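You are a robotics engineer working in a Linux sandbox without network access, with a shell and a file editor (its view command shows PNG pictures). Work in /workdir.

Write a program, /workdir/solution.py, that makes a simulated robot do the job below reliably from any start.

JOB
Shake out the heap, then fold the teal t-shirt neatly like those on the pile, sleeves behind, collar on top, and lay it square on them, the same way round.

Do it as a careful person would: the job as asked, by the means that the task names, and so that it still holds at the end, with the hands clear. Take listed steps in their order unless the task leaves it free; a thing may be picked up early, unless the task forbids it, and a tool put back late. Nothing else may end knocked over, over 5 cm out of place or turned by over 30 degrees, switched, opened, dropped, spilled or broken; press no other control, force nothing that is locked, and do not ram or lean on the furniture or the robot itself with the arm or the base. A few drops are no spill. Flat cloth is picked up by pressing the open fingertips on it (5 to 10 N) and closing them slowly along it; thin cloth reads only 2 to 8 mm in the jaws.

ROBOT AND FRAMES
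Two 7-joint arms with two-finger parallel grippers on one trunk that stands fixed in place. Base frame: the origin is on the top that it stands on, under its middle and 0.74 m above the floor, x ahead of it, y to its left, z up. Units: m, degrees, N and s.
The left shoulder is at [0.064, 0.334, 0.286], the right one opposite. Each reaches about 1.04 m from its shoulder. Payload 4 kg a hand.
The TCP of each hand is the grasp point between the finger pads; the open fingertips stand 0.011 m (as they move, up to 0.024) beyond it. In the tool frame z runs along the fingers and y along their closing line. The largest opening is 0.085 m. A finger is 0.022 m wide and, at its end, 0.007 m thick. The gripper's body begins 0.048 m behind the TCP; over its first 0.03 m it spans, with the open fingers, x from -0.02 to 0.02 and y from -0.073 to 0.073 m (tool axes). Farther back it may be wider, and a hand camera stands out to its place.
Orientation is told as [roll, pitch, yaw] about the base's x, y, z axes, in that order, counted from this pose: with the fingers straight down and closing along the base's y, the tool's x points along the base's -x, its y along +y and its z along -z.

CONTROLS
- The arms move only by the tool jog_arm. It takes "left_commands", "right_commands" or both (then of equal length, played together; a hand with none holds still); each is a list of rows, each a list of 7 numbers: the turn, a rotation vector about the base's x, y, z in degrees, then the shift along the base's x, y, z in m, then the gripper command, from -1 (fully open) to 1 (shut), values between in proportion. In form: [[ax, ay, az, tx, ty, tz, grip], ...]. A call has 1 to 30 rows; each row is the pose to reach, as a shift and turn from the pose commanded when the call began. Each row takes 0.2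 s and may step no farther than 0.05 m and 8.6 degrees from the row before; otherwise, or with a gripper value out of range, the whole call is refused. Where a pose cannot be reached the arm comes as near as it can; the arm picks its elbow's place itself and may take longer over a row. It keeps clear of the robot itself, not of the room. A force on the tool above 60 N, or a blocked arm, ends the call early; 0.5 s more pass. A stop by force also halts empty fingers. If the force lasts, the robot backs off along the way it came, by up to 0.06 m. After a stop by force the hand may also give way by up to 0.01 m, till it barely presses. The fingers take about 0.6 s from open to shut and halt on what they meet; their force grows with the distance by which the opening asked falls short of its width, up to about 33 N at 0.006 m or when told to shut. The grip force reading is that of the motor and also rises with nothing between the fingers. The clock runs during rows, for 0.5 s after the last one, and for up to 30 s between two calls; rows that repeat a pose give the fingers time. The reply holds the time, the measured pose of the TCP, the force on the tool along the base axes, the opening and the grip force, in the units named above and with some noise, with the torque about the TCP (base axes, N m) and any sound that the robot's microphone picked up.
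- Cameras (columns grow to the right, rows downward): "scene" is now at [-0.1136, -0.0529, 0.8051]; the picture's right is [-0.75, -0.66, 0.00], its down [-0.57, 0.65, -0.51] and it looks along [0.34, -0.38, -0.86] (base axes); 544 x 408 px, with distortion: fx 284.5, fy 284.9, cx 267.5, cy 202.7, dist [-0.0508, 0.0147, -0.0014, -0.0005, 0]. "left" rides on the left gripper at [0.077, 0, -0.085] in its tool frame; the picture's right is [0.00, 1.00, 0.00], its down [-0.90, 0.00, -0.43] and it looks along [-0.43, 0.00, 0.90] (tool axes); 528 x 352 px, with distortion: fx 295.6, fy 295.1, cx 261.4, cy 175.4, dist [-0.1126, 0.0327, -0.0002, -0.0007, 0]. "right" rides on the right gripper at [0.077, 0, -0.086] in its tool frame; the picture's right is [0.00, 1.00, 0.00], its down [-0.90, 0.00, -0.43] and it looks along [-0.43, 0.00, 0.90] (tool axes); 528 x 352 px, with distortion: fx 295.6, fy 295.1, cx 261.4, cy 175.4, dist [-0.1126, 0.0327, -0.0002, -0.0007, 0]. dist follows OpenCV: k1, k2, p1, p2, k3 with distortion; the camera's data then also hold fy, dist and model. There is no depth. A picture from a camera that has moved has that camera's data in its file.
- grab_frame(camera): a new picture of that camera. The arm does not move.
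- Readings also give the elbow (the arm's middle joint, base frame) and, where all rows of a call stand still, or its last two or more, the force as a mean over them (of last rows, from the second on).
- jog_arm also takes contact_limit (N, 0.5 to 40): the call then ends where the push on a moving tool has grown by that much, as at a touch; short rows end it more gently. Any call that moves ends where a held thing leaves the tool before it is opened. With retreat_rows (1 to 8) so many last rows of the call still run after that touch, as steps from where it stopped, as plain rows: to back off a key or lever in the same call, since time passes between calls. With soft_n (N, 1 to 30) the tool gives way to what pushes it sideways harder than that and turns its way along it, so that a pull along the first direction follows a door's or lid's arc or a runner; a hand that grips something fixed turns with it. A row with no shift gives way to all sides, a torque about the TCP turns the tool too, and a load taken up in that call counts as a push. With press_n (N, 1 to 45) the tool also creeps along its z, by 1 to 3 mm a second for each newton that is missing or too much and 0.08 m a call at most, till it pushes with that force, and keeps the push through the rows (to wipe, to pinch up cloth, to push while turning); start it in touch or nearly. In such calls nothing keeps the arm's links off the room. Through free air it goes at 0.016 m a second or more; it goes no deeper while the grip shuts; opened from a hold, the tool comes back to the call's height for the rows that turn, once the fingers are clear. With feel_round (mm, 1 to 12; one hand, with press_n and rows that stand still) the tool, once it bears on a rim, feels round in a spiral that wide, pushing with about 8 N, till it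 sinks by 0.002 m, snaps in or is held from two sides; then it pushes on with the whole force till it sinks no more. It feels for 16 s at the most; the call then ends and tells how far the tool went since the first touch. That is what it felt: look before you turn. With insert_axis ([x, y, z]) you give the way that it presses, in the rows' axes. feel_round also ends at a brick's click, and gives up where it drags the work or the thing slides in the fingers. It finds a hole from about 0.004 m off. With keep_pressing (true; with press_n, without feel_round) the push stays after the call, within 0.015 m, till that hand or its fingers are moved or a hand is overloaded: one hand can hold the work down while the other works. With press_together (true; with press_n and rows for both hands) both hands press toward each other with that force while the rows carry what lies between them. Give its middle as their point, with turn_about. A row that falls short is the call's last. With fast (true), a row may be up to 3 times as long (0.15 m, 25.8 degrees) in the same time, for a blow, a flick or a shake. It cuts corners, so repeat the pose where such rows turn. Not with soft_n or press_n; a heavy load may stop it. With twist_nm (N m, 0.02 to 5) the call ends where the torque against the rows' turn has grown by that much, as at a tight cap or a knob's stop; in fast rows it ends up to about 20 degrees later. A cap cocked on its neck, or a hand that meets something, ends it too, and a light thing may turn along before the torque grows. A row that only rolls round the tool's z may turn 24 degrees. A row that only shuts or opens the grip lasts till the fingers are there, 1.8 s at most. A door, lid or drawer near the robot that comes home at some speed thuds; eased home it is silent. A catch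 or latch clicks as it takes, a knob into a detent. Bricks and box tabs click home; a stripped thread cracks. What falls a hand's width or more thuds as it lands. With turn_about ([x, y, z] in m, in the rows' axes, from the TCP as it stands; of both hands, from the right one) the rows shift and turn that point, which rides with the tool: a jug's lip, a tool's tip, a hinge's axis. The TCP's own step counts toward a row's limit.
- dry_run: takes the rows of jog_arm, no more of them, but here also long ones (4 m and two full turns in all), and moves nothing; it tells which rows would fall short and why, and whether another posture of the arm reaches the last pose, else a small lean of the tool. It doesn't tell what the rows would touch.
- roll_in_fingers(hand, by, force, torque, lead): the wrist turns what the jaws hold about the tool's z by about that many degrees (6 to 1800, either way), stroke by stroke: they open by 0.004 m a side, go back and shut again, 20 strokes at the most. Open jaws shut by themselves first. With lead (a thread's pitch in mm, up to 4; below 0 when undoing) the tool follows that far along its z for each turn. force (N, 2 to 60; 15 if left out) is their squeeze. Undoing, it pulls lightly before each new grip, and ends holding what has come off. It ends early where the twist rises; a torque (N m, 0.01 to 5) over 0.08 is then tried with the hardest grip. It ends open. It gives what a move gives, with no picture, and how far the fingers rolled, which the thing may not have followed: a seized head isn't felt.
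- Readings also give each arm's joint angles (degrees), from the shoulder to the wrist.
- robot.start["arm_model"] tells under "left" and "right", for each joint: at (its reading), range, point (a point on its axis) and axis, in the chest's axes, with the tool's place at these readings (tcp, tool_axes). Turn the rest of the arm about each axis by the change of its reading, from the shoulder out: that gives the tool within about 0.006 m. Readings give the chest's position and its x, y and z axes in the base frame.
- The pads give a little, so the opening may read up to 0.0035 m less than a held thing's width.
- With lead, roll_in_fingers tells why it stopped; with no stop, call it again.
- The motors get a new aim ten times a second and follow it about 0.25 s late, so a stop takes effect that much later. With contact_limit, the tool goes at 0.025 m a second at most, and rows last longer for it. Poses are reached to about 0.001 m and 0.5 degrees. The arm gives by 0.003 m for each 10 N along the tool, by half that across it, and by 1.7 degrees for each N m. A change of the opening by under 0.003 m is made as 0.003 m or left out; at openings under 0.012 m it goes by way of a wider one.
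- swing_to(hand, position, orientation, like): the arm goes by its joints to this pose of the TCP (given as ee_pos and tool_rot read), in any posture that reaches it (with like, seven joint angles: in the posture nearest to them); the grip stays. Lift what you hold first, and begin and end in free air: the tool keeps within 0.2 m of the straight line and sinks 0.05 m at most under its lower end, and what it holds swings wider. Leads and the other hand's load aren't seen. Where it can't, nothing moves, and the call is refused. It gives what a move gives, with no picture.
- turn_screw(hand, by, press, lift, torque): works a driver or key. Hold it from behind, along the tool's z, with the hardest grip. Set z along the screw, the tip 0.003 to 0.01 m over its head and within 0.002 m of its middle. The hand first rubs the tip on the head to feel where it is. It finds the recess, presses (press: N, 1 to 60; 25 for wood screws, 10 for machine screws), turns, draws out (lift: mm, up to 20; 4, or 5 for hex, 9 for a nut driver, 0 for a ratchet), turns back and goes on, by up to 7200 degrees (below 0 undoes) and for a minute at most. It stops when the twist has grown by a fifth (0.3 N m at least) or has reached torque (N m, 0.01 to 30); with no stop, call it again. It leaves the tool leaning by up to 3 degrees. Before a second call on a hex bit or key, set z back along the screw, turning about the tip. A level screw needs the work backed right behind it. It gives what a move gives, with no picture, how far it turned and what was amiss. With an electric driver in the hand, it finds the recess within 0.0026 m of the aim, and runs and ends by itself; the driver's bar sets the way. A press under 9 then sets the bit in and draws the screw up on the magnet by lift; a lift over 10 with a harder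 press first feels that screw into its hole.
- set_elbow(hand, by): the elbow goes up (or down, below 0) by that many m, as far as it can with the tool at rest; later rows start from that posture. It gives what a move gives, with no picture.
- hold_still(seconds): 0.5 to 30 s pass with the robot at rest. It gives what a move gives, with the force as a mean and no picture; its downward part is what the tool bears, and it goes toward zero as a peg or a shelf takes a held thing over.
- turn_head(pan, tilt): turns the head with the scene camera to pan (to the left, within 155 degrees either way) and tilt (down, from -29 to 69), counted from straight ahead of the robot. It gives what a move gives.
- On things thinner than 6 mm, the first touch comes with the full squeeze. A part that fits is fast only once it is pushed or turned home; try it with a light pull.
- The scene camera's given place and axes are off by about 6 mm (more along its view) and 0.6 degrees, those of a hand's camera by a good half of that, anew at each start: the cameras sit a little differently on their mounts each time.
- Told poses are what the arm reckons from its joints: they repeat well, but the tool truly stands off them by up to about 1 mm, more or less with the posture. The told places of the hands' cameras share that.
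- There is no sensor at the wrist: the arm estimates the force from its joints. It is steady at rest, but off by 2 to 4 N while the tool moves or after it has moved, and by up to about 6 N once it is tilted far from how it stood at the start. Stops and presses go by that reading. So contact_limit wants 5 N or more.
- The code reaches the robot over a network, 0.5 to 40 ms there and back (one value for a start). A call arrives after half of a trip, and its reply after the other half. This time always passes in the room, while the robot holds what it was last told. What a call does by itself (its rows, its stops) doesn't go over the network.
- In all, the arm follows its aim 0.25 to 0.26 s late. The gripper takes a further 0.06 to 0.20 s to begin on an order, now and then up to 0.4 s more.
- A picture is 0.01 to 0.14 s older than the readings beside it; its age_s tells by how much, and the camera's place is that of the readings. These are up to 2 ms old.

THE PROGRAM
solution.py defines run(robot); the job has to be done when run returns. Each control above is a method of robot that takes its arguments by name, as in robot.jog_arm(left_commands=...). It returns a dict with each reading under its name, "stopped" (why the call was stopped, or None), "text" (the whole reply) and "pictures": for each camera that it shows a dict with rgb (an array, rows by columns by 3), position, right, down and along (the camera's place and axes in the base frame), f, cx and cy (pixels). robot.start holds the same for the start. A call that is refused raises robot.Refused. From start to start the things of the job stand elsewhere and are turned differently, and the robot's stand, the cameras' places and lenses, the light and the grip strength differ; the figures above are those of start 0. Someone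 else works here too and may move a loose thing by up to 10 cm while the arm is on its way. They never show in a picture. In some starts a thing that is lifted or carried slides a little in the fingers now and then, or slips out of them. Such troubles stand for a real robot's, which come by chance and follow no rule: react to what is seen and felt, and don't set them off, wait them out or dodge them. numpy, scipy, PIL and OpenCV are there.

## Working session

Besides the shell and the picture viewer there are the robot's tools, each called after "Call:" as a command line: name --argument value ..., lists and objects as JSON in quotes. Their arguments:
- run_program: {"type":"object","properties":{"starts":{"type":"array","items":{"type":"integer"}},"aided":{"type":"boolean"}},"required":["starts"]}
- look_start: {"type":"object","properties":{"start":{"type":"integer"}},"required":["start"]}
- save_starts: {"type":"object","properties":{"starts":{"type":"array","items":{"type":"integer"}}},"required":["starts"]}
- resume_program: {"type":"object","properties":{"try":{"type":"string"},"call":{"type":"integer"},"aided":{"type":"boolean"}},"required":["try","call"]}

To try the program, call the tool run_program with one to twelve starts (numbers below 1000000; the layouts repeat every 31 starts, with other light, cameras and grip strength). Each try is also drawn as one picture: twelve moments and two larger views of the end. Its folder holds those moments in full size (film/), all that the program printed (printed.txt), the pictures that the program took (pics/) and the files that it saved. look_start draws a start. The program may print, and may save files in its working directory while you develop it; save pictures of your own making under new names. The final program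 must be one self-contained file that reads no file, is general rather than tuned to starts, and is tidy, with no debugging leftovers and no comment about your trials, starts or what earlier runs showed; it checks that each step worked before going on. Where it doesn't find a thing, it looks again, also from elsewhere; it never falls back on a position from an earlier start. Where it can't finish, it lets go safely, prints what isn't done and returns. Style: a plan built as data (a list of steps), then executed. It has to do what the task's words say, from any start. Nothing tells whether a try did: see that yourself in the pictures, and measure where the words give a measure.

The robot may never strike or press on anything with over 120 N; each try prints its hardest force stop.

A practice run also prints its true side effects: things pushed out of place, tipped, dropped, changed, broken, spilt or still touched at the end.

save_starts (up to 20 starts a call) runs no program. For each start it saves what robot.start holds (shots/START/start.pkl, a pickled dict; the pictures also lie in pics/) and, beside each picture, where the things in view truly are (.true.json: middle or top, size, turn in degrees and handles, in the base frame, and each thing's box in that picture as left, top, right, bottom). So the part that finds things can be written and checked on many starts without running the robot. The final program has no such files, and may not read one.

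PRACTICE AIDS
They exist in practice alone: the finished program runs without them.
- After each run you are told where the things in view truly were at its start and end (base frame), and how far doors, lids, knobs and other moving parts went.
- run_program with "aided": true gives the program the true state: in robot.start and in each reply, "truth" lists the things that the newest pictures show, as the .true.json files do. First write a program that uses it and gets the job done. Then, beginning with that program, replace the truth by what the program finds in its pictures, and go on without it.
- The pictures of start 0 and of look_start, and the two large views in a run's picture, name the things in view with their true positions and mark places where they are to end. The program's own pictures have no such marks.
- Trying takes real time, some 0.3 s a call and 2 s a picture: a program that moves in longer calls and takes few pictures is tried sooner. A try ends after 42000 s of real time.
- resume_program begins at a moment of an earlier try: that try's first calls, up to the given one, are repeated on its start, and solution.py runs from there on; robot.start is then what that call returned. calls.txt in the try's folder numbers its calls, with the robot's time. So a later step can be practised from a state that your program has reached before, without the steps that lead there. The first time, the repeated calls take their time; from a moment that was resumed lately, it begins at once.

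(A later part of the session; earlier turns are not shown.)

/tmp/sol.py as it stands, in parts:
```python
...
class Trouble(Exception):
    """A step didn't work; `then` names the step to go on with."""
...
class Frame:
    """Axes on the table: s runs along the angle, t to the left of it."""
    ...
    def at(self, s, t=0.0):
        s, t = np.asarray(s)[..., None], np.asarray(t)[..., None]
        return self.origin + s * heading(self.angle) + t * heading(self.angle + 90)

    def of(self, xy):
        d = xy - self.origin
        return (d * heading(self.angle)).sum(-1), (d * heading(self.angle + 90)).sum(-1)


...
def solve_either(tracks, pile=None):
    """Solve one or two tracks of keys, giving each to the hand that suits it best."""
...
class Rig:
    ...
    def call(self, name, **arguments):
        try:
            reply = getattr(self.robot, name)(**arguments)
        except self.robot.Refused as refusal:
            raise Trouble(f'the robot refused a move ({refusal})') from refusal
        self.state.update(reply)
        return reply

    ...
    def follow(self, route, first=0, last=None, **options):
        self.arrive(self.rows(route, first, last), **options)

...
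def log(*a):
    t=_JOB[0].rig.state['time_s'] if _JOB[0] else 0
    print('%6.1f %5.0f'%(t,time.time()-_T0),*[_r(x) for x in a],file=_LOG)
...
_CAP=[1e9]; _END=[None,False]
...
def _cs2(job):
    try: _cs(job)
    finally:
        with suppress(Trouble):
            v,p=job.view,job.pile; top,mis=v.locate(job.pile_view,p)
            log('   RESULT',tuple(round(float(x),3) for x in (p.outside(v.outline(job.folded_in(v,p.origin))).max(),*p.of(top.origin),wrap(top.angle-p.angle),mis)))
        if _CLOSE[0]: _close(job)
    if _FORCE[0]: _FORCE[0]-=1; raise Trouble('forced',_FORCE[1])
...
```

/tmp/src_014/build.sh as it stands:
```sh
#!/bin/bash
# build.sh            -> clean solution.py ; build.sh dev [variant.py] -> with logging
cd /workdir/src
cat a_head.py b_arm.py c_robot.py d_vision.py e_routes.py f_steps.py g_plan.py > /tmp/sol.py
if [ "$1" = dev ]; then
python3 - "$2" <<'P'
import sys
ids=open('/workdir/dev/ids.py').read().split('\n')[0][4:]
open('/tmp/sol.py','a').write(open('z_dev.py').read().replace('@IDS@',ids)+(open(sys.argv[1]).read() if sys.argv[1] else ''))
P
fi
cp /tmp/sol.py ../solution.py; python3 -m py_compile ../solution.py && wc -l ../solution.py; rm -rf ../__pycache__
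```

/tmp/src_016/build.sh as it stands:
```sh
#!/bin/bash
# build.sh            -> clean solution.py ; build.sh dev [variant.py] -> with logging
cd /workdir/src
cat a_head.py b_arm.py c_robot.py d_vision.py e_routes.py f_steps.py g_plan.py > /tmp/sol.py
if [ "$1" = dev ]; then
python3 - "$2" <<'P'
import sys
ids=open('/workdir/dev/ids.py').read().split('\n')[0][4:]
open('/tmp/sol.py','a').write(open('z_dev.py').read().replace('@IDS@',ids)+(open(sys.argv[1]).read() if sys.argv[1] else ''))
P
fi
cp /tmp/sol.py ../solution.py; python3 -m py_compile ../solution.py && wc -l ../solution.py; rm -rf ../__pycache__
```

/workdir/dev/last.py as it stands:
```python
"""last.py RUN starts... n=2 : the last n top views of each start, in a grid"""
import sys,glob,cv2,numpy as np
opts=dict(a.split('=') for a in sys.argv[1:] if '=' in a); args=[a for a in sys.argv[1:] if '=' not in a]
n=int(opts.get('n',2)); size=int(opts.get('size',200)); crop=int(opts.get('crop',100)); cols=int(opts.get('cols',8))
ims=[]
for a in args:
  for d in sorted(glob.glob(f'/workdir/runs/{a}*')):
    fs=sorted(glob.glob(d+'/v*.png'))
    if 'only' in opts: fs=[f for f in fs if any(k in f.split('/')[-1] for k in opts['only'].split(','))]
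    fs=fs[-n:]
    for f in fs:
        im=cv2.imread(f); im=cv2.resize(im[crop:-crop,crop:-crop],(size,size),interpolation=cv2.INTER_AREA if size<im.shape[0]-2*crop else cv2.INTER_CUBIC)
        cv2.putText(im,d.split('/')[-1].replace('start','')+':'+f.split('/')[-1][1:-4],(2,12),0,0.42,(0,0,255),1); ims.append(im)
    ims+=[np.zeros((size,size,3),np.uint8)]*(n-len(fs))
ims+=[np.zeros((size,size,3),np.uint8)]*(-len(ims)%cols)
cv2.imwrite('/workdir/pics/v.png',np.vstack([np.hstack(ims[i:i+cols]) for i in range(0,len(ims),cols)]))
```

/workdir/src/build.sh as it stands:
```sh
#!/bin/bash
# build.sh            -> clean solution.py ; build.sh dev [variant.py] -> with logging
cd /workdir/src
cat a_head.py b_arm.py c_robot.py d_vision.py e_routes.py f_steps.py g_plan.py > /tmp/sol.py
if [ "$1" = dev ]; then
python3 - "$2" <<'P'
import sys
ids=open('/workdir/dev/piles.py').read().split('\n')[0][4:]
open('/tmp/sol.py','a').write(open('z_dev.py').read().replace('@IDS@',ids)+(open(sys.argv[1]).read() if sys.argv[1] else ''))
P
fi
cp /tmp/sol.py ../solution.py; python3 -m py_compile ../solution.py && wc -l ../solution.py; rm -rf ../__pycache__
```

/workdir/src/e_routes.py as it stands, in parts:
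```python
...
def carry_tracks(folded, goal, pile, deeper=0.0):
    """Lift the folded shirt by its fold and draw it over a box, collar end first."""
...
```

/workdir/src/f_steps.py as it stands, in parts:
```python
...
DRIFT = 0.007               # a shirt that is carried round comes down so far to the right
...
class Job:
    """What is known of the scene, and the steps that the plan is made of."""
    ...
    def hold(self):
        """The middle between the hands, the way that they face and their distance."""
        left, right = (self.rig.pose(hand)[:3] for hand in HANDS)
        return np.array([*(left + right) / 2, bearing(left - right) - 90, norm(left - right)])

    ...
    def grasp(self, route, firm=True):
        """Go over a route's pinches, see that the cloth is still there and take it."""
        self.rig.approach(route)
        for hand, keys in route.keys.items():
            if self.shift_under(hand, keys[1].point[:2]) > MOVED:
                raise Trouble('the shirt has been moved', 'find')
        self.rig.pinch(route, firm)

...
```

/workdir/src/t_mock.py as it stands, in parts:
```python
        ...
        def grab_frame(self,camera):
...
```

```bash
cd /workdir; sed -n '/STEP size/,$p' runs/032_start509/log.txt | grep -v "swing_to\|shift\|elbow" | cut -c1-230; grep -l "STEP unfold" runs/0{28,29,30,31,32}*/log.txt | while read f; do echo $f; grep "STEP\|TROUBLE\|RESULT\|CAP" $f | sed -n '/unstack\|unfold/,$p' | awk '{ if ($3=="STEP") printf "%s ",$4; else {$1="";$2=""; printf "[%s] ", substr($0,1,60)} } END {print ""}'; done; cd dev; python3 last.py 032_start509 032_start508 n=4 size=330 crop=40 cols=4
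```

```text
 320.8  1817 STEP size after call 121
 332.1  1825    truth own [[0.607, 0.138, 0.003], [0.607, 0.069, 0.008], [0.525, 0.133, 0.016], [0.551, 0.063, 0.021]] neck [0.677, 0.134, 0.002] top 0.041 open 0.28 corners [[0.502, -0.035, 0.008], [0.699, 0.076, 0.013], [0.642, 
 332.1  1825    look v13_size.png right eye [0.54, 0.078, 0.501]
 332.1  1825    box [0.574, 0.096] 20.226 0.225 0.197 sticks 0.0
 332.1  1825 TROUBLE it hasn't come out the size of those on the pile -> unfold l w0.0216 g0 z0.270 F[-1.0, -1.4, -0.2] r w0.0852 g0 z0.396 F[-0.7, 0.9, 0.6]
 333.9  1826 STEP unfold after call 126
 333.9  1832    route 20.3 l at [0.637, 0.188] yaw 110 lean 0/21 r at [0.681, 0.067] yaw 260 lean 18/22
 364.8  2094    regrip l w0.0024 g41 z0.029 F[0.0, -1.0, 7.0] r w0.0024 g41 z0.030 F[-0.3, 0.5, 3.6]
 364.8  2094    pinched l w0.0024 g41 z0.029 F[0.0, -1.0, 7.0] r w0.0024 g41 z0.030 F[-0.3, 0.5, 3.6]
 383.2  2357 STEP shake after call 140
 394.0  2365    truth own [[0.266, 0.13, 0.005], [0.348, -0.044, 0.003], [0.581, 0.058, 0.016], [0.521, 0.227, 0.012]] neck [0.679, 0.212, 0.004] top 0.033 open 0.63
 394.0  2365    look v14_shake.png left eye [0.517, 0.13, 0.563]
 394.0  2366    route 2.8 l at [0.557, 0.262] yaw 289 lean 0/30 r at [0.625, 0.065] yaw 289 lean 6/19
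 425.5  2642    regrip l w0.0068 g14 z0.029 F[-1.0, -0.6, 2.4] r w0.0052 g27 z0.029 F[0.1, 1.3, 6.1]
 425.5  2642    pinched l w0.0068 g14 z0.029 F[-1.0, -0.6, 2.4] r w0.0052 g27 z0.029 F[0.1, 1.3, 6.1]
 431.9  2716    STOP jog_arm stopped in row 3 (left hand): the force on the tool changed by as much as was asked; the commanded pose now lies on the 
 433.2  2732    STOP jog_arm stopped in row 1 (left hand): the force on the tool changed by as much as was asked; the commanded pose now lies on the 
 433.2  2732    taut 0.292 l w0.0068 g13 z0.433 F[2.4, -7.8, -0.4] r w0.0052 g26 z0.431 F[-2.5, 6.2, 0.3]
 442.7  2827 STEP spread after call 159
 452.3  2833    truth own [[0.204, 0.082, 0.008], [0.322, -0.134, 0.006], [0.508, -0.043, 0.008], [0.4, 0.187, 0.01]] neck [0.474, 0.091, 0.002] top 0.049 open 0.54
 452.3  2833    look v15_spread.png right eye [0.368, 0.022, 0.561]
 452.3  2833    front up True
 452.3  2834    route 2.9 l at [0.214, 0.081] yaw 297 lean 0/30 r at [0.318, -0.121] yaw 297 lean 0/8
 468.0  2874    pinched l w0.0028 g41 z0.026 F[1.2, -2.1, 7.0] r w0.0024 g40 z0.027 F[0.2, 2.1, 8.1]
 473.7  2935    STOP jog_arm stopped in row 3 (left hand): the force on the tool changed by as much as was asked; the commanded pose now lies on the 
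 473.7  2935    taut 0.299 l w0.0028 g40 z0.473 F[1.0, -4.8, -1.5] r w0.0024 g41 z0.472 F[-1.6, 4.4, 0.3]
 483.9  3031 STEP measure after call 176
 488.4  3034    truth own [[0.511, 0.271, 0.002], [0.607, 0.001, 0.01], [0.319, -0.196, 0.002], [0.25, 0.199, 0.013]] neck [0.161, -0.005, 0.002] top 0.03 open 0.9
 488.4  3034    look v16_measure.png right eye [0.38, 0.036, 0.381]
 501.2  3042    truth own [[0.511, 0.271, 0.002], [0.607, 0.001, 0.01], [0.319, -0.196, 0.002], [0.25, 0.199, 0.013]] neck [0.161, -0.005, 0.002] top 0.03 open 0.9
 501.2  3042    look v17_measure.png left eye [0.359, 0.043, 0.562]
 501.2  3043    outline s 0.0 0.436 0.03:-109/105 0.06:-160/128 0.12:-227/167 0.18:-199/147 0.24:-159/149 0.30:-155/154 0.36:-150/158 0.40:-147/160
 501.2  3043 STEP left side after call 183
 501.2  3043    route 0.5 r at [0.213, 0.17] yaw 19 lean 0/35 l at [0.489, 0.265] yaw 19 lean 0/35
 516.1  3081    pinched l w0.0028 g41 z0.026 F[-2.3, 1.0, 10.5] r w0.0020 g41 z0.028 F[-1.4, -1.1, 9.5]
 528.4  3122    truth own [[0.55, 0.155, 0.008], [0.607, 0.001, 0.01], [0.319, -0.196, 0.002], [0.322, 0.093, 0.015]] neck [0.161, -0.005, 0.002] top 0.045 open 0.74
 528.4  3122    look v18_leftside.png left eye [0.327, 0.089, 0.562]
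 528.4  3122    outline s 0.002 0.436 0.03:-110/68 0.06:-160/77 0.12:-228/86 0.18:-200/108 0.24:-160/99 0.30:-154/94 0.36:-150/90 0.40:-146/89
 528.4  3122 TIME CAP
 528.4  3122 END
runs/028_start349/log.txt
[  TROUBLE forced -> unstack l w0.0299 g0 z0.270 F[0.3, -1.5,] unstack unfold shake [  TROUBLE the shirt slipped out as it was drawn taut -> shak] shake spread measure [  TROUBLE it wasn't held by its hem -> shake l w0.0299 g0 z0] shake spread measure [  TROUBLE the shirt doesn't lie flat -> shake l w0.0853 g0 z] shake spread [  TIME CAP] 
runs/028_start357/log.txt
[  TROUBLE its collar isn't in the middle -> unstack l w0.030] unfold [  TROUBLE the right hand caught no cloth -> None l w0.0024 g] unfold [  TROUBLE the shirt slipped out as it was drawn taut -> shak] shake spread [  TROUBLE the left hand caught no cloth -> None l w0.0000 g3] spread [  TROUBLE the left hand caught no cloth -> None l w0.0000 g2] spread [  TROUBLE the left hand caught no cloth -> None l w0.0000 g3] spread measure [  TROUBLE the shirt doesn't lie flat -> shake l w0.0853 g0 z] [  TIME CAP] 
runs/028_start360/log.txt
[  TROUBLE forced -> unstack l w0.0300 g0 z0.270 F[1.3, 1.8, ] unstack unfold shake room spread measure left right trim half fetch size stack check [  RESULT (0.013, 0.024, -0.008, -1.0, 0.153)] [  TROUBLE it lies off the pile's edges -> top l w0.0304 g0 z] top stack check [  RESULT (0.028, 0.014, 0.006, 4.0, 0.128)] [  TROUBLE something sticks out -> unstack l w0.0300 g0 z0.27] [  TIME CAP] 
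runs/028_start369/log.txt
[  TROUBLE something sticks out -> unstack l w0.0297 g0 z0.27] unstack unfold shake spread measure [  TROUBLE the shirt doesn't lie flat -> shake l w0.0851 g0 z] shake spread measure left right [  TIME CAP] 
runs/029_start375/log.txt
[  TROUBLE something sticks out -> unstack l w0.0853 g0 z0.27] unfold shake spread measure [  TROUBLE the shirt doesn't lie flat -> shake l w0.0299 g0 z] shake spread measure left right trim half [  TROUBLE the left hand caught no cloth -> None l w0.0000 g2] half [  TIME CAP] 
runs/029_start388/log.txt
[  TROUBLE something sticks out -> unstack l w0.0297 g0 z0.27] unfold shake [  TROUBLE the right hand caught no cloth -> None l w0.0044 g] shake [  TROUBLE the right hand caught no cloth -> None l w0.0055 g] shake [  TROUBLE the right hand caught no cloth -> None l w0.0073 g] shake [  TROUBLE the right hand caught no cloth -> None l w0.0053 g] shake spread measure [  TROUBLE the shirt doesn't lie flat -> shake l w0.0847 g0 z] shake spread [  TIME CAP] 
runs/030_start406/log.txt
unfold shake spread measure [  TROUBLE the shirt lies face up -> shake l w0.0303 g0 z0.27] shake spread measure left right trim half top stack check [  RESULT (0.016, -0.001, 0.006, 0.0, 0.124)] clear 
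runs/030_start419/log.txt
unfold [  TROUBLE the shirt slipped out as it was drawn taut -> shak] shake spread measure [  TROUBLE the shirt doesn't lie flat -> shake l w0.0851 g0 z] shake [  TROUBLE the shirt slipped out as it was drawn taut -> shak] shake spread [  TROUBLE I can't see the shirt -> find l w0.0851 g0 z0.456 ] find [  TROUBLE the shirt has come down on the pile -> top l w0.08] top [  TROUBLE I can't make out a folded shirt -> None l w0.0851 ] unstack [  TROUBLE the right hand caught no cloth -> None l w0.0029 g] unstack [  TROUBLE the right hand caught no cloth -> None l w0.0021 g] unstack [  TROUBLE the left hand caught no cloth -> None l w0.0000 g1] unstack [  TROUBLE the left hand caught no cloth -> None l w0.0000 g1] find shake [  TROUBLE a move was stopped (stopped in row 5 (right hand):] shake [  TROUBLE a move was stopped (stopped in row 5 (right hand):] shake [  TROUBLE the right hand caught no cloth -> None l w0.0553 g] shake [  TROUBLE a move was stopped (stopped in row 5 (right hand):] 
runs/031_start468/log.txt
unfold shake [  TROUBLE the left hand caught no cloth -> None l w0.0000 g2] shake spread measure [  TROUBLE the shirt doesn't lie flat -> shake l w0.0853 g0 z] shake spread measure [  TROUBLE the shirt doesn't lie flat -> shake l w0.0853 g0 z] shake spread measure left right trim [  TROUBLE the left hand caught no cloth -> None l w0.0000 g2] trim [  TROUBLE the left hand caught no cloth -> None l w0.0000 g2] trim [  TROUBLE the left hand caught no cloth -> None l w0.0000 g2] [  TIME CAP] 
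runs/032_start509/log.txt
[  TROUBLE it hasn't come out the size of those on the pile -] unfold shake spread measure left [  TIME CAP] 
```

View /workdir/pics/v.png

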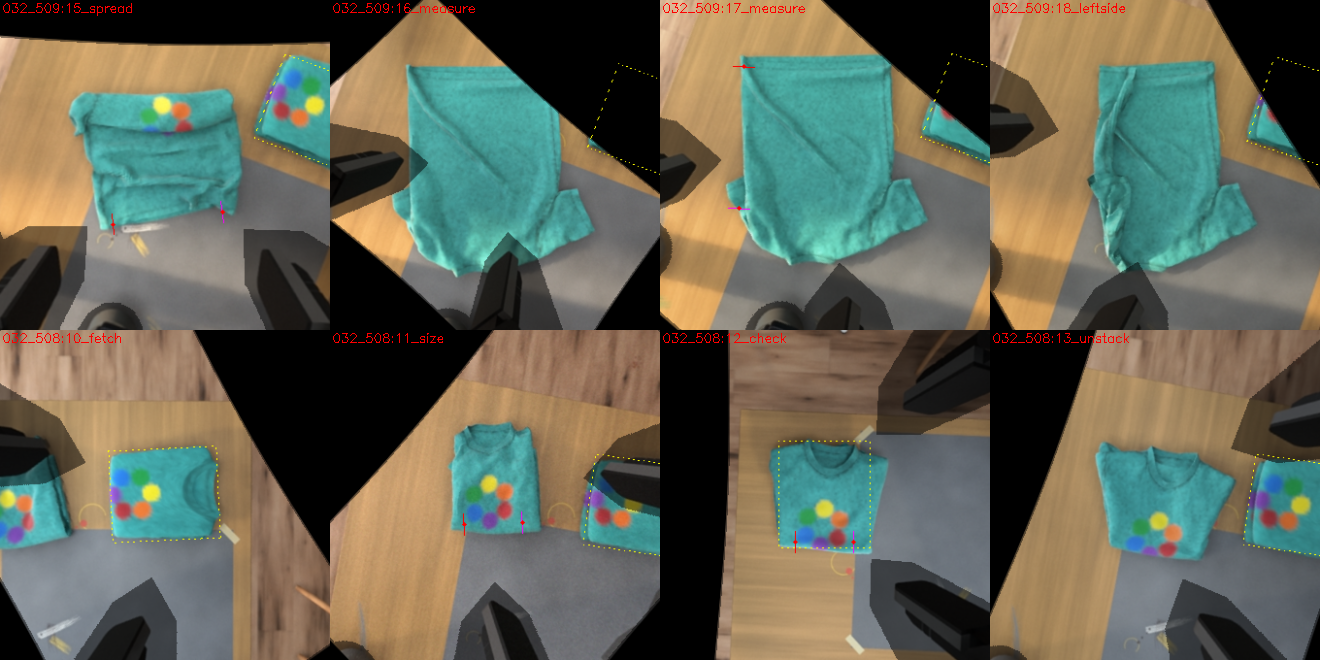

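```bash
cd /workdir/src; cat v11.py v12.py; cat t_state.py t_lib.py; sed -n 1,125p t_mock.py | head -60
```

```text
_N1=dict(sleeve_crease=-0.022,hem_crease=-0.013)
_N2=dict(sleeve_crease=-0.03,hem_crease=-0.005)
_N3=dict(sleeve_crease=-0.03,hem_crease=-0.015)
_DEEP=dict(fold_t=0.05,fold_inset=0.022,fold_gap=0.075,fold_end=0.016)
_O=dict(by_open_end=True,half_beyond=0.02)
_V={5:{},7:_N1,8:_N2,9:_N3,12:dict(_N1,**_DEEP),25:dict(_N2,fold_lean=-15),27:_DEEP,15:_N1,14:_N2,
    13:_O,17:_O,23:_O}
def variant(s):
    d=_V.get(s,{})
    for k,x in d.items(): setattr(Tune,k,x)
    log('variant',s,d)
Tune.neat=0.06; MOST_SETBACKS=3
def _chk(job):
    for i in range(2):
        try: _cs2(job)
        except Trouble as e: log('   check says',e)
        if i==0 and job.result and 0.006<job.result[0]<0.06:
            try: job.square()
            except Trouble as e: log('   square',e); break
        else: break
    raise _Over()
Job.check_stack=_chk
def _stk(job):
    route=solve_either(carry_tracks(job.folded,job.pile,job.deeper),job.pile); job.grasp(route,False)
    job.rig.follow(route,2,-7); _trace(job.rig,'hang'); job.rig.follow(route,-7)
Job.stack=_stk
_V={10:dict(CARRY_SPLAY=20),20:dict(CARRY_SPLAY=20),13:dict(CARRY_SPLAY=20)}
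def variant(s):
    globals().update(_V.get(s,{})); log('variant',s,_V.get(s))
_CAP[0]=640
"""helpers to load saved job states with the present source"""
import re,os
from t_lib import *
import dataclasses,t_lib
def _unpack(x):
    if isinstance(x,tuple) and x and isinstance(x[0],str) and x[0]=='DC':
        c=getattr(t_lib,x[1]); names={f.name for f in dataclasses.fields(c)}; return c(**{k:_unpack(x[2].get(k)) for k in names})
    if isinstance(x,tuple) and x and isinstance(x[0],str) and x[0]=='TV':
        p=Picture(x[1],BODY_BALLS[:1,:3],[0],False); p.clear=x[2].astype(np.float32); return TopView(p,_unpack(x[3]),x[4],x[5],x[6])
    if isinstance(x,dict): return {k:_unpack(v) for k,v in x.items()}
    if isinstance(x,list): return [_unpack(v) for v in x]
    return x
def state(run,step,n=0):
    d=glob.glob(f'/workdir/runs/{run}')[0]; T=open(d+'/log.txt').read(); ms=list(re.finditer(r'STEP %s after call (\d+)'%step,T))
    if not ms: return None
    m=ms[n]; job=Job.__new__(Job); vars(job).update(_unpack(pickle.load(open(d+'/state_%03d.pkl'%int(m[1]),'rb'))))
    necks=re.findall(r'neck (\[.*?\])',T[:m.start()]); job.true_neck=np.array(json.loads(necks[-1])) if necks else None
    return job
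def px(v,xy): return tuple(int(round((v.ticks[-1]-c)/v.cell)) for c in v.frame.of(xy)[::-1])
def grid(ims,cols):
    ims=ims+[np.zeros_like(ims[0])]*(-len(ims)%cols); cv2.imwrite('/workdir/pics/v.png',np.vstack([np.hstack(ims[i:i+cols]) for i in range(0,len(ims),cols)]))
import sys,time,pickle,glob,json; sys.path.insert(0,'/workdir/dev')
from common import truth,loadpic,load
exec(''.join(open('/workdir/src/'+f).read() for f in ('a_head.py','b_arm.py','c_robot.py','d_vision.py','e_routes.py','f_steps.py','g_plan.py')))
def pic(path):
    return Picture(loadpic(path),BODY_BALLS[:,:3],BODY_BALLS[:,3],'scene' not in path)
def true_pile(s):
    p=[t for t in truth(s%31) if 'folded' in t['name'] and t['centre'][2]>0.02][0]
    return Box(np.array(p['centre'][:2]),p['yaw']+90,0.229,0.189,0.042)
def draw(v,*masks):
    im=v.rgb[...,::-1].astype(np.uint8).copy()
    for m,c in zip(masks,[(0,0,255),(255,0,0),(0,255,255),(255,0,255),(255,255,255)]):
        im[m&~v.morph(m,cv2.MORPH_ERODE,0.001)]=c
    return np.ascontiguousarray(im[::-1,::-1])
from mont import mont
"""python3 t_mock.py starts... : runs ../solution.py (dev build) on a kinematic mock"""
import sys,os,time,pickle,glob,json; sys.path.insert(0,'/workdir/dev')
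from common import truth,load,loadpic
import numpy as np, cv2
SRC=open('/workdir/solution.py').read()
TAB=pickle.load(open('/workdir/dev/tables.pkl','rb'))
HEAP=np.array([(0.13,0),(0.11,0.05),(0.085,0.055),(0.06,0.08),(0.02,0.065),(-0.04,0.06),(-0.08,0.045),(-0.07,0.015),(-0.12,0.005),(-0.095,-0.075),(-0.075,-0.07),(-0.05,-0.087),(0.03,-0.095),(0.08,-0.075)])
def half(p): return np.array(list(p)+[(s,-t) for s,t in p[::-1]])
FLAT=half([(0.008,0),(0,0.055),(0.02,0.095),(0.06,0.16),(0.11,0.22),(0.18,0.2),(0.19,0.16),(0.415,0.16)])
SHAKEN=half([(0.03,0),(0.03,0.16),(0.22,0.165),(0.27,0.21),(0.33,0.21),(0.28,0.08),(0.24,0)])
DOTS=[((0.0,0),(230,225,50)),((0.02,-0.034),(40,170,90)),((0.06,-0.034),(45,125,220)),((0.08,0),(140,80,200)),((0.06,0.034),(200,60,65)),((0.02,0.034),(240,130,70))]
def terms(G,a,pile):
    g=type('g',(),G)
    body=g.gap_between(a.balls[...,:-1,:],g.ARM_RADII[:-1],g.BODY_BALLS[:,:3],g.BODY_BALLS[:,3])
    own=(g.norm(a.balls[...,:7,:]-a.shoulder)-g.ARM_RADII[:7]-0.07).min(-1)
    low=(a.balls[...,2:6,2]-g.ARM_RADII[2:6]).min(-1)
    return 'span %.2f bend %.0f twist %.0f rad %.2f body %.3f own %.3f low %.3f'%(a.span,a.bend,a.twist,a.radius,body,own,low)
def mock(s):
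    os.makedirs(f'/tmp/mock/{s}',exist_ok=True); os.chdir(f'/tmp/mock/{s}')
    for f in glob.glob('*.png'): os.remove(f)
    G={}; exec(SRC,G); g=type('g',(),G); Frame,R=G['Frame'],G['Rotation']
    tr=truth(s); p=[t for t in tr if 'folded' in t['name'] and t['centre'][2]>0.02][0]
    pile=G['Box'](np.array(p['centre'][:2]),p['yaw']+90,0.222,0.184,0.04)
    oc=np.array([t for t in tr if t['name']=='teal t-shirt'][0]['own_corners'])[:,:2]
    W=dict(frame=Frame(oc[2:].mean(0),G['bearing'](oc[3]-oc[2])),poly=HEAP,dots=None,taut=0.41)
    class Refused(Exception): pass
    class Rob:
        def __init__(self):
            self.start=dict(load(s),truth=tr); self.st={k:v for k,v in self.start.items() if k not in ('pictures','truth')}; self.t=0; self.cpu=time.process_time()
        def axes(self,h): return R.from_euler('xyz',self.st[h+'_tool_rot'],degrees=True).as_matrix()*[-1,1,-1]
        def put(self,h,pos,ax):
            st=self.st; st[h+'_ee_pos']=list(map(float,pos)); st[h+'_tool_rot']=R.from_matrix(ax*[-1,1,-1]).as_euler('xyz',degrees=True).tolist()
            lean=np.degrees(np.arccos(np.clip(-ax[2,2],-1,1)))*G['unit'](-ax[:2,2]); pose=np.r_[pos-G['tcp_shift'](ax),0,lean]
            x,y,_=ax[:,0]@G['tool_axes'](pose); pose[3]=-np.degrees(np.arctan2(y,x)); a=G['Arm'](h,pose)
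            st[h+'_elbow']=a.elbow.tolist(); st[h+'_joint angles']=[0,10,0,90,0,80,float(a.twist)*(-1 if h=='left' else 1)]
            return a
        def out(self,dt,stopped=None,**k):
            self.t+=dt+time.process_time()-self.cpu; self.st['time_s']=self.t; o=dict(self.st,stopped=stopped,text='',**k); self.cpu=time.process_time(); return o
        def swing_to(self,hand,position,orientation,like):
            a=self.put(hand,position,R.from_euler('xyz',orientation,degrees=True).as_matrix()*[-1,1,-1]); return self.out(5)
        def set_elbow(self,**k): return self.out(2)
        def turn_head(self,**k): return self.out(1)
        def hold_still(self,seconds): return self.out(seconds)
        def jog_arm(self,fast=False,press_n=None,contact_limit=None,**k):
            c={h[:-9]:np.array(v) for h,v in k.items() if h.endswith('_commands')}; n=len(next(iter(c.values()))); m=3 if fast else 1; stopped=None
            base={h:(np.array(self.st[h+'_ee_pos']),self.axes(h)) for h in c}
            for h,rows in c.items():
                if len(rows)!=n or n>30: raise Refused('count')
                r=np.vstack([np.zeros(7),rows]); q=R.from_rotvec(r[:,:3],degrees=True)
                if np.linalg.norm(np.diff(r[:,3:6],axis=0),axis=1).max()>0.05*m or np.degrees((q[1:]*q[:-1].inv()).magnitude()).max()>8.6*m: raise Refused('step too far')
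            worst=0
            for i in range(n):
                A={h:self.put(h,base[h][0]+c[h][i,3:6],R.from_rotvec(c[h][i,:3],degrees=True).as_matrix()@base[h][1]) if h in c else self.put(h,np.array(self.st[h+'_ee_pos']),self.axes(h)) for h in ('left','right')}
                v=[float(A[h].strain(None if G['_STEP'][0] in ('fetch','return') else pile)) for h in A]+[float(A['left'].crowding(A['right'].balls))]
                if max(v)>worst: worst=max(v); why=np.round(v,1).tolist(),i,n,G['_STEP'][0],terms(G,A['left' if v[0]>v[1] else 'right'],pile)
                if contact_limit and contact_limit<10 and len(c)==1 and self.st[list(c)[0]+'_ee_pos'][2]<0.067: h=list(c)[0]; self.st[h+'_ee_pos'][2]=0.066; stopped='force'; break
                if contact_limit and contact_limit<10 and len(c)==2 and np.linalg.norm(np.subtract(self.st['left_ee_pos'],self.st['right_ee_pos']))>W['taut']-0.035: stopped='force'; break
            if worst>4: G['log']('   MOCK strain l,r,crowd',why)
            for h in c:
                gap=(1-c[h][-1,6])*0.0425; self.st[h+'_width']=max(gap,0.006); self.st[h+'_gripper_force']=30 if gap<1e-4 else 0
```

```bash
cd /workdir/src; cat > v19.py <<'E'
_WAIT=[0]
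def variant(s):
    global CARRY_OUT
    CARRY_OUT={7:0.06,12:0.06,13:0.045,17:0.045,23:0.045,24:0.045,8:0.045}.get(s,0.032); _WAIT[0]=s in (7,13,25); log('variant',s,CARRY_OUT)
def _trace(rig,tag):
    out=rig.robot.grab_frame(camera='scene'); _CALLS[0]+=1; _N[0]+=1
    cv2.imwrite('s%02d_%s.png'%(_N[0],tag),np.array(out['pictures']['scene']['rgb'])[...,::-1])
    t=[t for t in out.get('truth') or [] if t['name']=='teal t-shirt']; h=_JOB[0].hold(); f=Frame(h[:2],h[3])
    if t and 'own_corners' in t[0]:
        P=np.array(t[0]['own_corners']+[t[0]['neck']]); log('   trace',tag,'z %.3f'%h[2],*['%s(%.0f %.0f %.0f)'%(n,*(1000*np.array(f.of(p[:2]))),1000*(p[2]-h[2])) for n,p in zip(('hem','hem','slv','slv','neck'),P)])
def _stk(job):
    goal=job.pile if job.on_pile else replace(job.pile,origin=job.pile.at(0.0,DRIFT))
    route=solve_either(carry_tracks(job.folded,goal,job.pile,job.deeper),job.pile); job.grasp(route,False); rig=job.rig
    if job.stackings or not hasattr(rig.robot,'dry_run'): rig.follow(route,2)
    else:
        _trace(rig,'pinched'); rig.follow(route,2,4); _trace(rig,'lifted')
        if _WAIT[0]:
            for w in (2,6): rig.call('hold_still',seconds=w); _trace(rig,'wait')
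        rig.follow(route,4,-7); _trace(rig,'over'); rig.follow(route,-7,-3); _trace(rig,'down'); rig.follow(route,-3)
    job.stackings+=1
Job.stack=_stk
def _chk(job):
    try: _cs2(job)
    except Trouble as e: log('   check says',e)
    if job.stackings<2: raise Trouble('forced','top')
Job.check_stack=_chk
_CAP[0]=520; _END[0]='unfold'
E
./build.sh dev v19.py; OMP_NUM_THREADS=1 OPENBLAS_NUM_THREADS=1 PYTHONPATH=.:../dev:$PYTHONPATH timeout 550 python3 t_mock.py 7 12 13 17 23 24 8 25 27 5 9 10 1 3 28 14 2>&1 | tail -20; grep -h -A6 "STEP stack" /tmp/mock/{25,13,3,28}/log.txt | cut -c1-200
```

```text
2054 ../solution.py
25 t 424.1 routes 0.0 1.2 5.4 10.3 3.2 10.4 23.3 12.0 
     OUBLE forced -> top l w0.0300 g0 z0.270 F[0.0, 0.0, 0.0] r w0.0850 g0 z0.395 F[0.0, 0.0, 0.0]
27 t 456.3 routes 0.0 2.4 4.8 5.5 2.9 9.5 22.9 16.3 
     OUBLE forced -> top l w0.0300 g0 z0.270 F[0.0, 0.0, 0.0] r w0.0850 g0 z0.395 F[0.0, 0.0, 0.0]
5 t 457.6 routes 0.0 3.6 3.3 4.0 2.2 15.5 25.8 47.1 
      MOCK strain l,r,crowd ([0.0, 0.0, 6.6], 3, 4, 'left side', 'span 0.60 bend 60 twist -51 rad 0.59 body 0.031 own 0.464 low 0.102') 
      MOCK strain l,r,crowd ([0.2, 4.8, 0.6], 1, 2, 'half', 'span 0.26 bend 17 twist -108 rad 0.26 body 0.039 own 0.170 low 0.058') 
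      MOCK strain l,r,crowd ([0.2, 4.8, 0.6], 0, 4, 'half', 'span 0.26 bend 17 twist -108 rad 0.26 body 0.039 own 0.170 low 0.058')
9 t 411.0 routes 0.0 2.0 4.6 7.6 3.5 11.7 22.6 14.1 
     OUBLE forced -> top l w0.0300 g0 z0.270 F[0.0, 0.0, 0.0] r w0.0850 g0 z0.395 F[0.0, 0.0, 0.0]
10 t 438.1 routes 0.0 1.3 6.0 12.0 3.4 11.1 24.1 9.9 
     OUBLE forced -> top l w0.0300 g0 z0.270 F[0.0, 0.0, 0.0] r w0.0850 g0 z0.395 F[0.0, 0.0, 0.0]
1 t 377.1 routes 0.0 10.3 4.1 1.0 0.5 10.5 14.9 14.9 
     OUBLE forced -> top l w0.0300 g0 z0.270 F[0.0, 0.0, 0.0] r w0.0850 g0 z0.395 F[0.0, 0.0, 0.0]
3 t 411.1 routes 0.0 11.6 7.9 0.2 0.5 15.1 17.5 17.5 
     OUBLE forced -> top l w0.0300 g0 z0.270 F[0.0, 0.0, 0.0] r w0.0850 g0 z0.395 F[0.0, 0.0, 0.0]
28 t 463.9 routes 0.0 13.0 8.5 2.7 1.0 9.9 0.0 24.5 20.6 0.0 
     OUBLE forced -> top l w0.0300 g0 z0.270 F[0.0, 0.0, 0.0] r w0.0850 g0 z0.395 F[0.0, 0.0, 0.0]
14 t 405.6 routes 0.0 5.3 4.7 10.6 2.8 7.1 13.3 13.5 
     OUBLE forced -> top l w0.0850 g0 z0.395 F[0.0, 0.0, 0.0] r w0.0300 g0 z0.270 F[0.0, 0.0, 0.0]
 325.4    60 STEP stack after call 113
 325.4    61    route 23.3 l at [0.372, 0.129] yaw 103 lean 24/45 r at [0.387, 0.067] yaw 88 lean 30/50
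 337.4    61    shift left 0.004
 338.2    61    shift right 0.004
 345.6    61    pinched l w0.0060 g30 z0.040 F[0.0, 0.0, 0.0] r w0.0060 g30 z0.040 F[0.0, 0.0, 0.0]
 359.8    61 STEP check after call 125
 370.5    61    look v11_check.png right eye [0.48, -0.236, 0.5]
--
 373.6    63 STEP stack after call 132
 373.6    63    route 12.0 r at [0.511, -0.133] yaw 3 lean 6/25 l at [0.448, -0.137] yaw 183 lean 24/47
 385.1    63    shift right 0.0
 385.9    63    shift left 0.0
 393.3    63    pinched l w0.0060 g30 z0.085 F[0.0, 0.0, 0.0] r w0.0060 g30 z0.087 F[0.0, 0.0, 0.0]
 402.3    63 STEP check after call 143
 413.1    63    look v13_check.png right eye [0.487, -0.238, 0.5]
--
 347.4    65 STEP stack after call 120
 347.4    65    route 21.5 l at [0.417, 0.112] yaw 96 lean 12/53 r at [0.449, 0.028] yaw 111 lean 30/40
 359.2    65    shift left 0.004
 359.9    65    shift right 0.004
 367.3    65    pinched l w0.0060 g30 z0.042 F[0.0, 0.0, 0.0] r w0.0060 g30 z0.040 F[0.0, 0.0, 0.0]
 381.9    65 STEP check after call 132
 392.6    66    look v13_check.png right eye [0.58, -0.244, 0.5]
--
 395.7    67 STEP stack after call 139
 395.7    68    route 21.0 r at [0.621, -0.143] yaw 1 lean 12/17 l at [0.531, -0.144] yaw -14 lean 30/60
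 407.7    68    shift right 0.0
 408.4    68    shift left 0.0
 415.8    68    pinched l w0.0060 g30 z0.085 F[0.0, 0.0, 0.0] r w0.0060 g30 z0.087 F[0.0, 0.0, 0.0]
 424.8    68 STEP check after call 150
 435.5    68    look v15_check.png right eye [0.58, -0.244, 0.5]
--
 317.2    27 STEP stack after call 120
 317.2    28    route 17.5 l at [0.253, 0.027] yaw 54 lean 12/29 r at [0.216, -0.025] yaw 204 lean 18/54
 329.1    28    shift left 0.0
 329.9    28    shift right 0.0
 337.2    28    pinched l w0.0060 g30 z0.087 F[0.0, 0.0, 0.0] r w0.0060 g30 z0.086 F[0.0, 0.0, 0.0]
 346.3    28 STEP check after call 131
 357.0    28    look v12_check.png right eye [0.319, -0.051, 0.5]
--
 360.3    29 STEP stack after call 138
 360.3    30    route 17.5 l at [0.253, 0.027] yaw 54 lean 12/29 r at [0.216, -0.025] yaw 204 lean 18/54
 372.2    30    shift left 0.0
 373.0    30    shift right 0.0
 380.4    30    pinched l w0.0060 g30 z0.087 F[0.0, 0.0, 0.0] r w0.0060 g30 z0.086 F[0.0, 0.0, 0.0]
 389.4    30 STEP check after call 149
 400.1    30    look v14_check.png right eye [0.319, -0.051, 0.5]
--
 350.6    68 STEP stack after call 118
 350.6    69    route 24.5 r at [0.337, -0.122] yaw 273 lean 30/35 l at [0.35, -0.059] yaw 258 lean 24/59
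 362.6    69    shift right 0.011
 363.4    69    shift left 0.014
 370.8    69    pinched l w0.0060 g30 z0.040 F[0.0, 0.0, 0.0] r w0.0060 g30 z0.040 F[0.0, 0.0, 0.0]
 383.5    69 STEP check after call 129
 394.2    69    look v12_check.png right eye [0.35, -0.485, 0.5]
--
 397.4    71 STEP stack after call 136
 397.4    71    route 20.6 r at [0.441, -0.431] yaw -42 lean 30/30 l at [0.394, -0.388] yaw -57 lean 24/57
 409.2    71    shift right 0.0
 410.0    71    shift left 0.0
 417.4    71    pinched l w0.0060 g30 z0.085 F[0.0, 0.0, 0.0] r w0.0060 g30 z0.085 F[0.0, 0.0, 0.0]
 426.4    71 STEP check after call 147
 437.2    72    look v14_check.png right eye [0.35, -0.485, 0.5]
```

```bash
cd /workdir; python3 -c "print([527+l for l in (7,12,13,17,23,24,8,25,27,9,10,20)])"
```

```text
[534, 539, 540, 544, 550, 551, 535, 552, 554, 536, 537, 547]
```

Call:
run_program --starts '[534,539,540,544,550,551,535,552,554,536,537,547]' --aided true

```text
start 534: the program ran to its end; ended at 452 s after 173 calls; force stops 0; side effects: none; picture: runs/033_start534/film.png
truly, at the start (base frame, m): teal t-shirt middle [0.506, 0.031, 0.031], its own corners (two of the hem, then the upper outer ends) [[0.491, 0.107, 0.001], [0.508, 0.037, 0.002], [0.411, -0.031, 0.001], [0.575, 0.093, 0.001]], the middle of its top edge [0.492, -0.056, 0.005], 20% lying open; folded teal t-shirt middle [0.476, -0.238, 0.031], turned -174.0 degrees; folded teal t-shirt middle [0.471, -0.24, 0.01], turned -177.0 degrees
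truly, at the end (base frame, m): teal t-shirt middle [0.456, -0.222, 0.053], its own corners (two of the hem, then the upper outer ends) [[0.518, -0.287, 0.055], [0.425, -0.306, 0.057], [0.439, -0.28, 0.055], [0.448, -0.294, 0.05]], the middle of its top edge [0.472, -0.337, 0.043], 31% lying open; folded teal t-shirt middle [0.477, -0.238, 0.031], turned -174.0 degrees; folded teal t-shirt middle [0.471, -0.24, 0.01], turned -177.0 degrees

start 539: the program ran to its end; ended at 452 s after 170 calls; force stops 0; side effects: none; picture: runs/033_start539/film.png
truly, at the start (base frame, m): teal t-shirt middle [0.617, 0.063, 0.031], its own corners (two of the hem, then the upper outer ends) [[0.613, 0.141, 0.001], [0.62, 0.068, 0.002], [0.513, 0.017, 0.001], [0.695, 0.114, 0.001]], the middle of its top edge [0.589, -0.02, 0.005], 21% lying open; folded teal t-shirt middle [0.519, -0.213, 0.031], turned -177.0 degrees; folded teal t-shirt middle [0.511, -0.213, 0.01], turned -180.0 degrees
truly, at the end (base frame, m): teal t-shirt middle [0.503, -0.196, 0.055], its own corners (two of the hem, then the upper outer ends) [[0.539, -0.266, 0.058], [0.483, -0.268, 0.051], [0.499, -0.275, 0.047], [0.477, -0.255, 0.059]], the middle of its top edge [0.516, -0.31, 0.043], 28% lying open; folded teal t-shirt middle [0.519, -0.213, 0.031], turned -177.0 degrees; folded teal t-shirt middle [0.511, -0.213, 0.01], turned -180.0 degrees

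start 540: the program ran to its end; ended at 447 s after 172 calls; force stops 0; side effects: none; picture: runs/033_start540/film.png
truly, at the start (base frame, m): teal t-shirt middle [0.509, 0.074, 0.031], its own corners (two of the hem, then the upper outer ends) [[0.5, 0.152, 0.001], [0.511, 0.08, 0.002], [0.409, 0.02, 0.001], [0.583, 0.13, 0.001]], the middle of its top edge [0.488, -0.011, 0.005], 20% lying open; folded teal t-shirt middle [0.578, -0.238, 0.031], turned -179.0 degrees; folded teal t-shirt middle [0.57, -0.237, 0.01], turned 178.0 degrees
truly, at the end (base frame, m): teal t-shirt middle [0.576, -0.229, 0.054], its own corners (two of the hem, then the upper outer ends) [[0.646, -0.315, 0.051], [0.533, -0.312, 0.059], [0.563, -0.305, 0.054], [0.605, -0.296, 0.056]], the middle of its top edge [0.572, -0.335, 0.047], 30% lying open; folded teal t-shirt middle [0.578, -0.237, 0.031], turned -179.0 degrees; folded teal t-shirt middle [0.57, -0.237, 0.01], turned 178.0 degrees

start 544: the program ran to its end; ended at 454 s after 170 calls; force stops 0; side effects: none; picture: runs/033_start544/film.png
truly, at the start (base frame, m): teal t-shirt middle [0.523, 0.077, 0.031], its own corners (two of the hem, then the upper outer ends) [[0.525, 0.155, 0.001], [0.526, 0.082, 0.002], [0.416, 0.038, 0.001], [0.604, 0.122, 0.001]], the middle of its top edge [0.489, -0.004, 0.005], 20% lying open; folded teal t-shirt middle [0.503, -0.241, 0.031], turned 176.0 degrees; folded teal t-shirt middle [0.49, -0.239, 0.01], turned 173.0 degrees
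truly, at the end (base frame, m): teal t-shirt middle [0.504, -0.223, 0.054], its own corners (two of the hem, then the upper outer ends) [[0.536, -0.313, 0.056], [0.466, -0.308, 0.06], [0.505, -0.259, 0.054], [0.536, -0.268, 0.054]], the middle of its top edge [0.453, -0.321, 0.054], 28% lying open; folded teal t-shirt middle [0.503, -0.241, 0.031], turned 176.0 degrees; folded teal t-shirt middle [0.49, -0.239, 0.01], turned 173.0 degrees

start 550: the program ran to its end; ended at 431 s after 166 calls; force stops 0; side effects: none; picture: runs/033_start550/film.png
truly, at the start (base frame, m): teal t-shirt middle [0.414, 0.092, 0.031], its own corners (two of the hem, then the upper outer ends) [[0.377, 0.161, 0.001], [0.414, 0.098, 0.002], [0.341, 0.005, 0.001], [0.462, 0.171, 0.001]], the middle of its top edge [0.425, 0.004, 0.005], 20% lying open; folded teal t-shirt middle [0.478, -0.233, 0.031], turned 174.0 degrees; folded teal t-shirt middle [0.464, -0.231, 0.01], turned 172.0 degrees
truly, at the end (base frame, m): teal t-shirt middle [0.47, -0.21, 0.056], its own corners (two of the hem, then the upper outer ends) [[0.466, -0.303, 0.058], [0.442, -0.293, 0.066], [0.454, -0.243, 0.056], [0.419, -0.232, 0.063]], the middle of its top edge [0.468, -0.31, 0.064], 25% lying open; folded teal t-shirt middle [0.478, -0.233, 0.031], turned 174.0 degrees; folded teal t-shirt middle [0.464, -0.231, 0.01], turned 172.0 degrees

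start 551: the program ran to its end; ended at 440 s after 166 calls; force stops 0; side effects: none; picture: runs/033_start551/film.png
truly, at the start (base frame, m): teal t-shirt middle [0.56, 0.091, 0.031], its own corners (two of the hem, then the upper outer ends) [[0.58, 0.167, 0.001], [0.565, 0.096, 0.002], [0.448, 0.077, 0.001], [0.65, 0.117, 0.001]], the middle of its top edge [0.51, 0.019, 0.005], 20% lying open; folded teal t-shirt middle [0.483, -0.236, 0.031], turned -174.0 degrees; folded teal t-shirt middle [0.478, -0.238, 0.01], turned -176.0 degrees
truly, at the end (base frame, m): teal t-shirt middle [0.47, -0.223, 0.054], its own corners (two of the hem, then the upper outer ends) [[0.48, -0.32, 0.048], [0.458, -0.307, 0.059], [0.468, -0.292, 0.053], [0.435, -0.261, 0.06]], the middle of its top edge [0.493, -0.327, 0.053], 27% lying open; folded teal t-shirt middle [0.483, -0.236, 0.031], turned -174.0 degrees; folded teal t-shirt middle [0.478, -0.238, 0.01], turned -176.0 degrees

start 535: the program ran to its end; ended at 478 s after 182 calls; force stops 0; side effects: none; picture: runs/033_start535/film.png
truly, at the start (base frame, m): teal t-shirt middle [0.497, 0.089, 0.031], its own corners (two of the hem, then the upper outer ends) [[0.483, 0.166, 0.001], [0.499, 0.095, 0.002], [0.401, 0.029, 0.001], [0.567, 0.15, 0.001]], the middle of its top edge [0.481, 0.002, 0.005], 20% lying open; folded teal t-shirt middle [0.472, -0.235, 0.031], turned 179.0 degrees; folded teal t-shirt middle [0.462, -0.233, 0.01], turned 176.0 degrees
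truly, at the end (base frame, m): teal t-shirt middle [0.447, -0.204, 0.055], its own corners (two of the hem, then the upper outer ends) [[0.428, -0.295, 0.043], [0.424, -0.263, 0.047], [0.443, -0.252, 0.062], [0.412, -0.263, 0.06]], the middle of its top edge [0.457, -0.318, 0.046], 27% lying open; folded teal t-shirt middle [0.472, -0.235, 0.031], turned 179.0 degrees; folded teal t-shirt middle [0.462, -0.233, 0.01], turned 176.0 degrees

start 552: the program ran to its end; ended at 448 s after 173 calls; force stops 0; side effects: none; picture: runs/033_start552/film.png
truly, at the start (base frame, m): teal t-shirt middle [0.407, 0.058, 0.031], its own corners (two of the hem, then the upper outer ends) [[0.415, 0.136, 0.001], [0.411, 0.063, 0.002], [0.298, 0.027, 0.001], [0.492, 0.097, 0.001]], the middle of its top edge [0.368, -0.021, 0.005], 21% lying open; folded teal t-shirt middle [0.485, -0.232, 0.031], turned -177.0 degrees; folded teal t-shirt middle [0.478, -0.232, 0.01], turned -180.0 degrees
truly, at the end (base frame, m): teal t-shirt middle [0.47, -0.198, 0.055], its own corners (two of the hem, then the upper outer ends) [[0.468, -0.285, 0.052], [0.446, -0.256, 0.054], [0.424, -0.215, 0.051], [0.459, -0.259, 0.059]], the middle of its top edge [0.464, -0.302, 0.043], 27% lying open; folded teal t-shirt middle [0.485, -0.232, 0.031], turned -177.0 degrees; folded teal t-shirt middle [0.478, -0.232, 0.01], turned -180.0 degrees

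start 554: the program ran to its end; ended at 450 s after 173 calls; force stops 0; side effects: none; picture: runs/033_start554/film.png
truly, at the start (base frame, m): teal t-shirt middle [0.618, 0.065, 0.031], its own corners (two of the hem, then the upper outer ends) [[0.608, 0.143, 0.001], [0.62, 0.071, 0.002], [0.519, 0.01, 0.001], [0.691, 0.122, 0.001]], the middle of its top edge [0.597, -0.02, 0.005], 20% lying open; folded teal t-shirt middle [0.538, -0.21, 0.031], turned -172.0 degrees; folded teal t-shirt middle [0.535, -0.212, 0.01], turned -175.0 degrees
truly, at the end (base frame, m): teal t-shirt middle [0.527, -0.187, 0.054], its own corners (two of the hem, then the upper outer ends) [[0.572, -0.272, 0.062], [0.541, -0.28, 0.061], [0.53, -0.25, 0.051], [0.519, -0.248, 0.057]], the middle of its top edge [0.549, -0.291, 0.063], 28% lying open; folded teal t-shirt middle [0.538, -0.21, 0.031], turned -172.0 degrees; folded teal t-shirt middle [0.535, -0.212, 0.01], turned -175.0 degrees

start 536: the program ran to its end; ended at 544 s after 214 calls; force stops 0; side effects: none; picture: runs/033_start536/film.png
truly, at the start (base frame, m): teal t-shirt middle [0.508, 0.061, 0.031], its own corners (two of the hem, then the upper outer ends) [[0.5, 0.139, 0.001], [0.51, 0.066, 0.002], [0.407, 0.009, 0.001], [0.583, 0.116, 0.001]], the middle of its top edge [0.485, -0.024, 0.005], 21% lying open; folded teal t-shirt middle [0.451, -0.222, 0.031], turned -165.0 degrees; folded teal t-shirt middle [0.449, -0.224, 0.01], turned -168.0 degrees
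truly, at the end (base frame, m): teal t-shirt middle [0.435, -0.218, 0.056], its own corners (two of the hem, then the upper outer ends) [[0.45, -0.284, 0.051], [0.421, -0.291, 0.058], [0.433, -0.297, 0.053], [0.452, -0.235, 0.066]], the middle of its top edge [0.449, -0.321, 0.043], 27% lying open; folded teal t-shirt middle [0.451, -0.222, 0.031], turned -165.0 degrees; folded teal t-shirt middle [0.449, -0.224, 0.01], turned -168.0 degrees

start 537: the program ran to its end; ended at 440 s after 166 calls; force stops 0; side effects: none; picture: runs/033_start537/film.png
truly, at the start (base frame, m): teal t-shirt middle [0.426, 0.065, 0.031], its own corners (two of the hem, then the upper outer ends) [[0.404, 0.14, 0.001], [0.428, 0.071, 0.002], [0.337, -0.005, 0.001], [0.49, 0.133, 0.001]], the middle of its top edge [0.419, -0.023, 0.005], 20% lying open; folded teal t-shirt middle [0.454, -0.237, 0.031], turned -179.0 degrees; folded teal t-shirt middle [0.445, -0.236, 0.01], turned 179.0 degrees
truly, at the end (base frame, m): teal t-shirt middle [0.448, -0.216, 0.055], its own corners (two of the hem, then the upper outer ends) [[0.471, -0.315, 0.052], [0.418, -0.311, 0.054], [0.426, -0.25, 0.047], [0.417, -0.268, 0.067]], the middle of its top edge [0.449, -0.316, 0.053], 26% lying open; folded teal t-shirt middle [0.454, -0.237, 0.031], turned -179.0 degrees; folded teal t-shirt middle [0.445, -0.236, 0.01], turned 179.0 degrees

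start 547: the program ran to its end; ended at 429 s after 166 calls; force stops 0; side effects: none; picture: runs/033_start547/film.png
truly, at the start (base frame, m): teal t-shirt middle [0.489, 0.089, 0.031], its own corners (two of the hem, then the upper outer ends) [[0.467, 0.164, 0.001], [0.491, 0.095, 0.002], [0.4, 0.019, 0.001], [0.553, 0.157, 0.001]], the middle of its top edge [0.482, 0.002, 0.005], 20% lying open; folded teal t-shirt middle [0.424, -0.227, 0.031], turned -171.0 degrees; folded teal t-shirt middle [0.422, -0.229, 0.01], turned -173.0 degrees
truly, at the end (base frame, m): teal t-shirt middle [0.416, -0.184, 0.056], its own corners (two of the hem, then the upper outer ends) [[0.423, -0.261, 0.052], [0.405, -0.257, 0.052], [0.415, -0.225, 0.051], [0.377, -0.224, 0.067]], the middle of its top edge [0.44, -0.29, 0.046], 24% lying open; folded teal t-shirt middle [0.424, -0.226, 0.031], turned -171.0 degrees; folded teal t-shirt middle [0.422, -0.229, 0.01], turned -173.0 degrees
```

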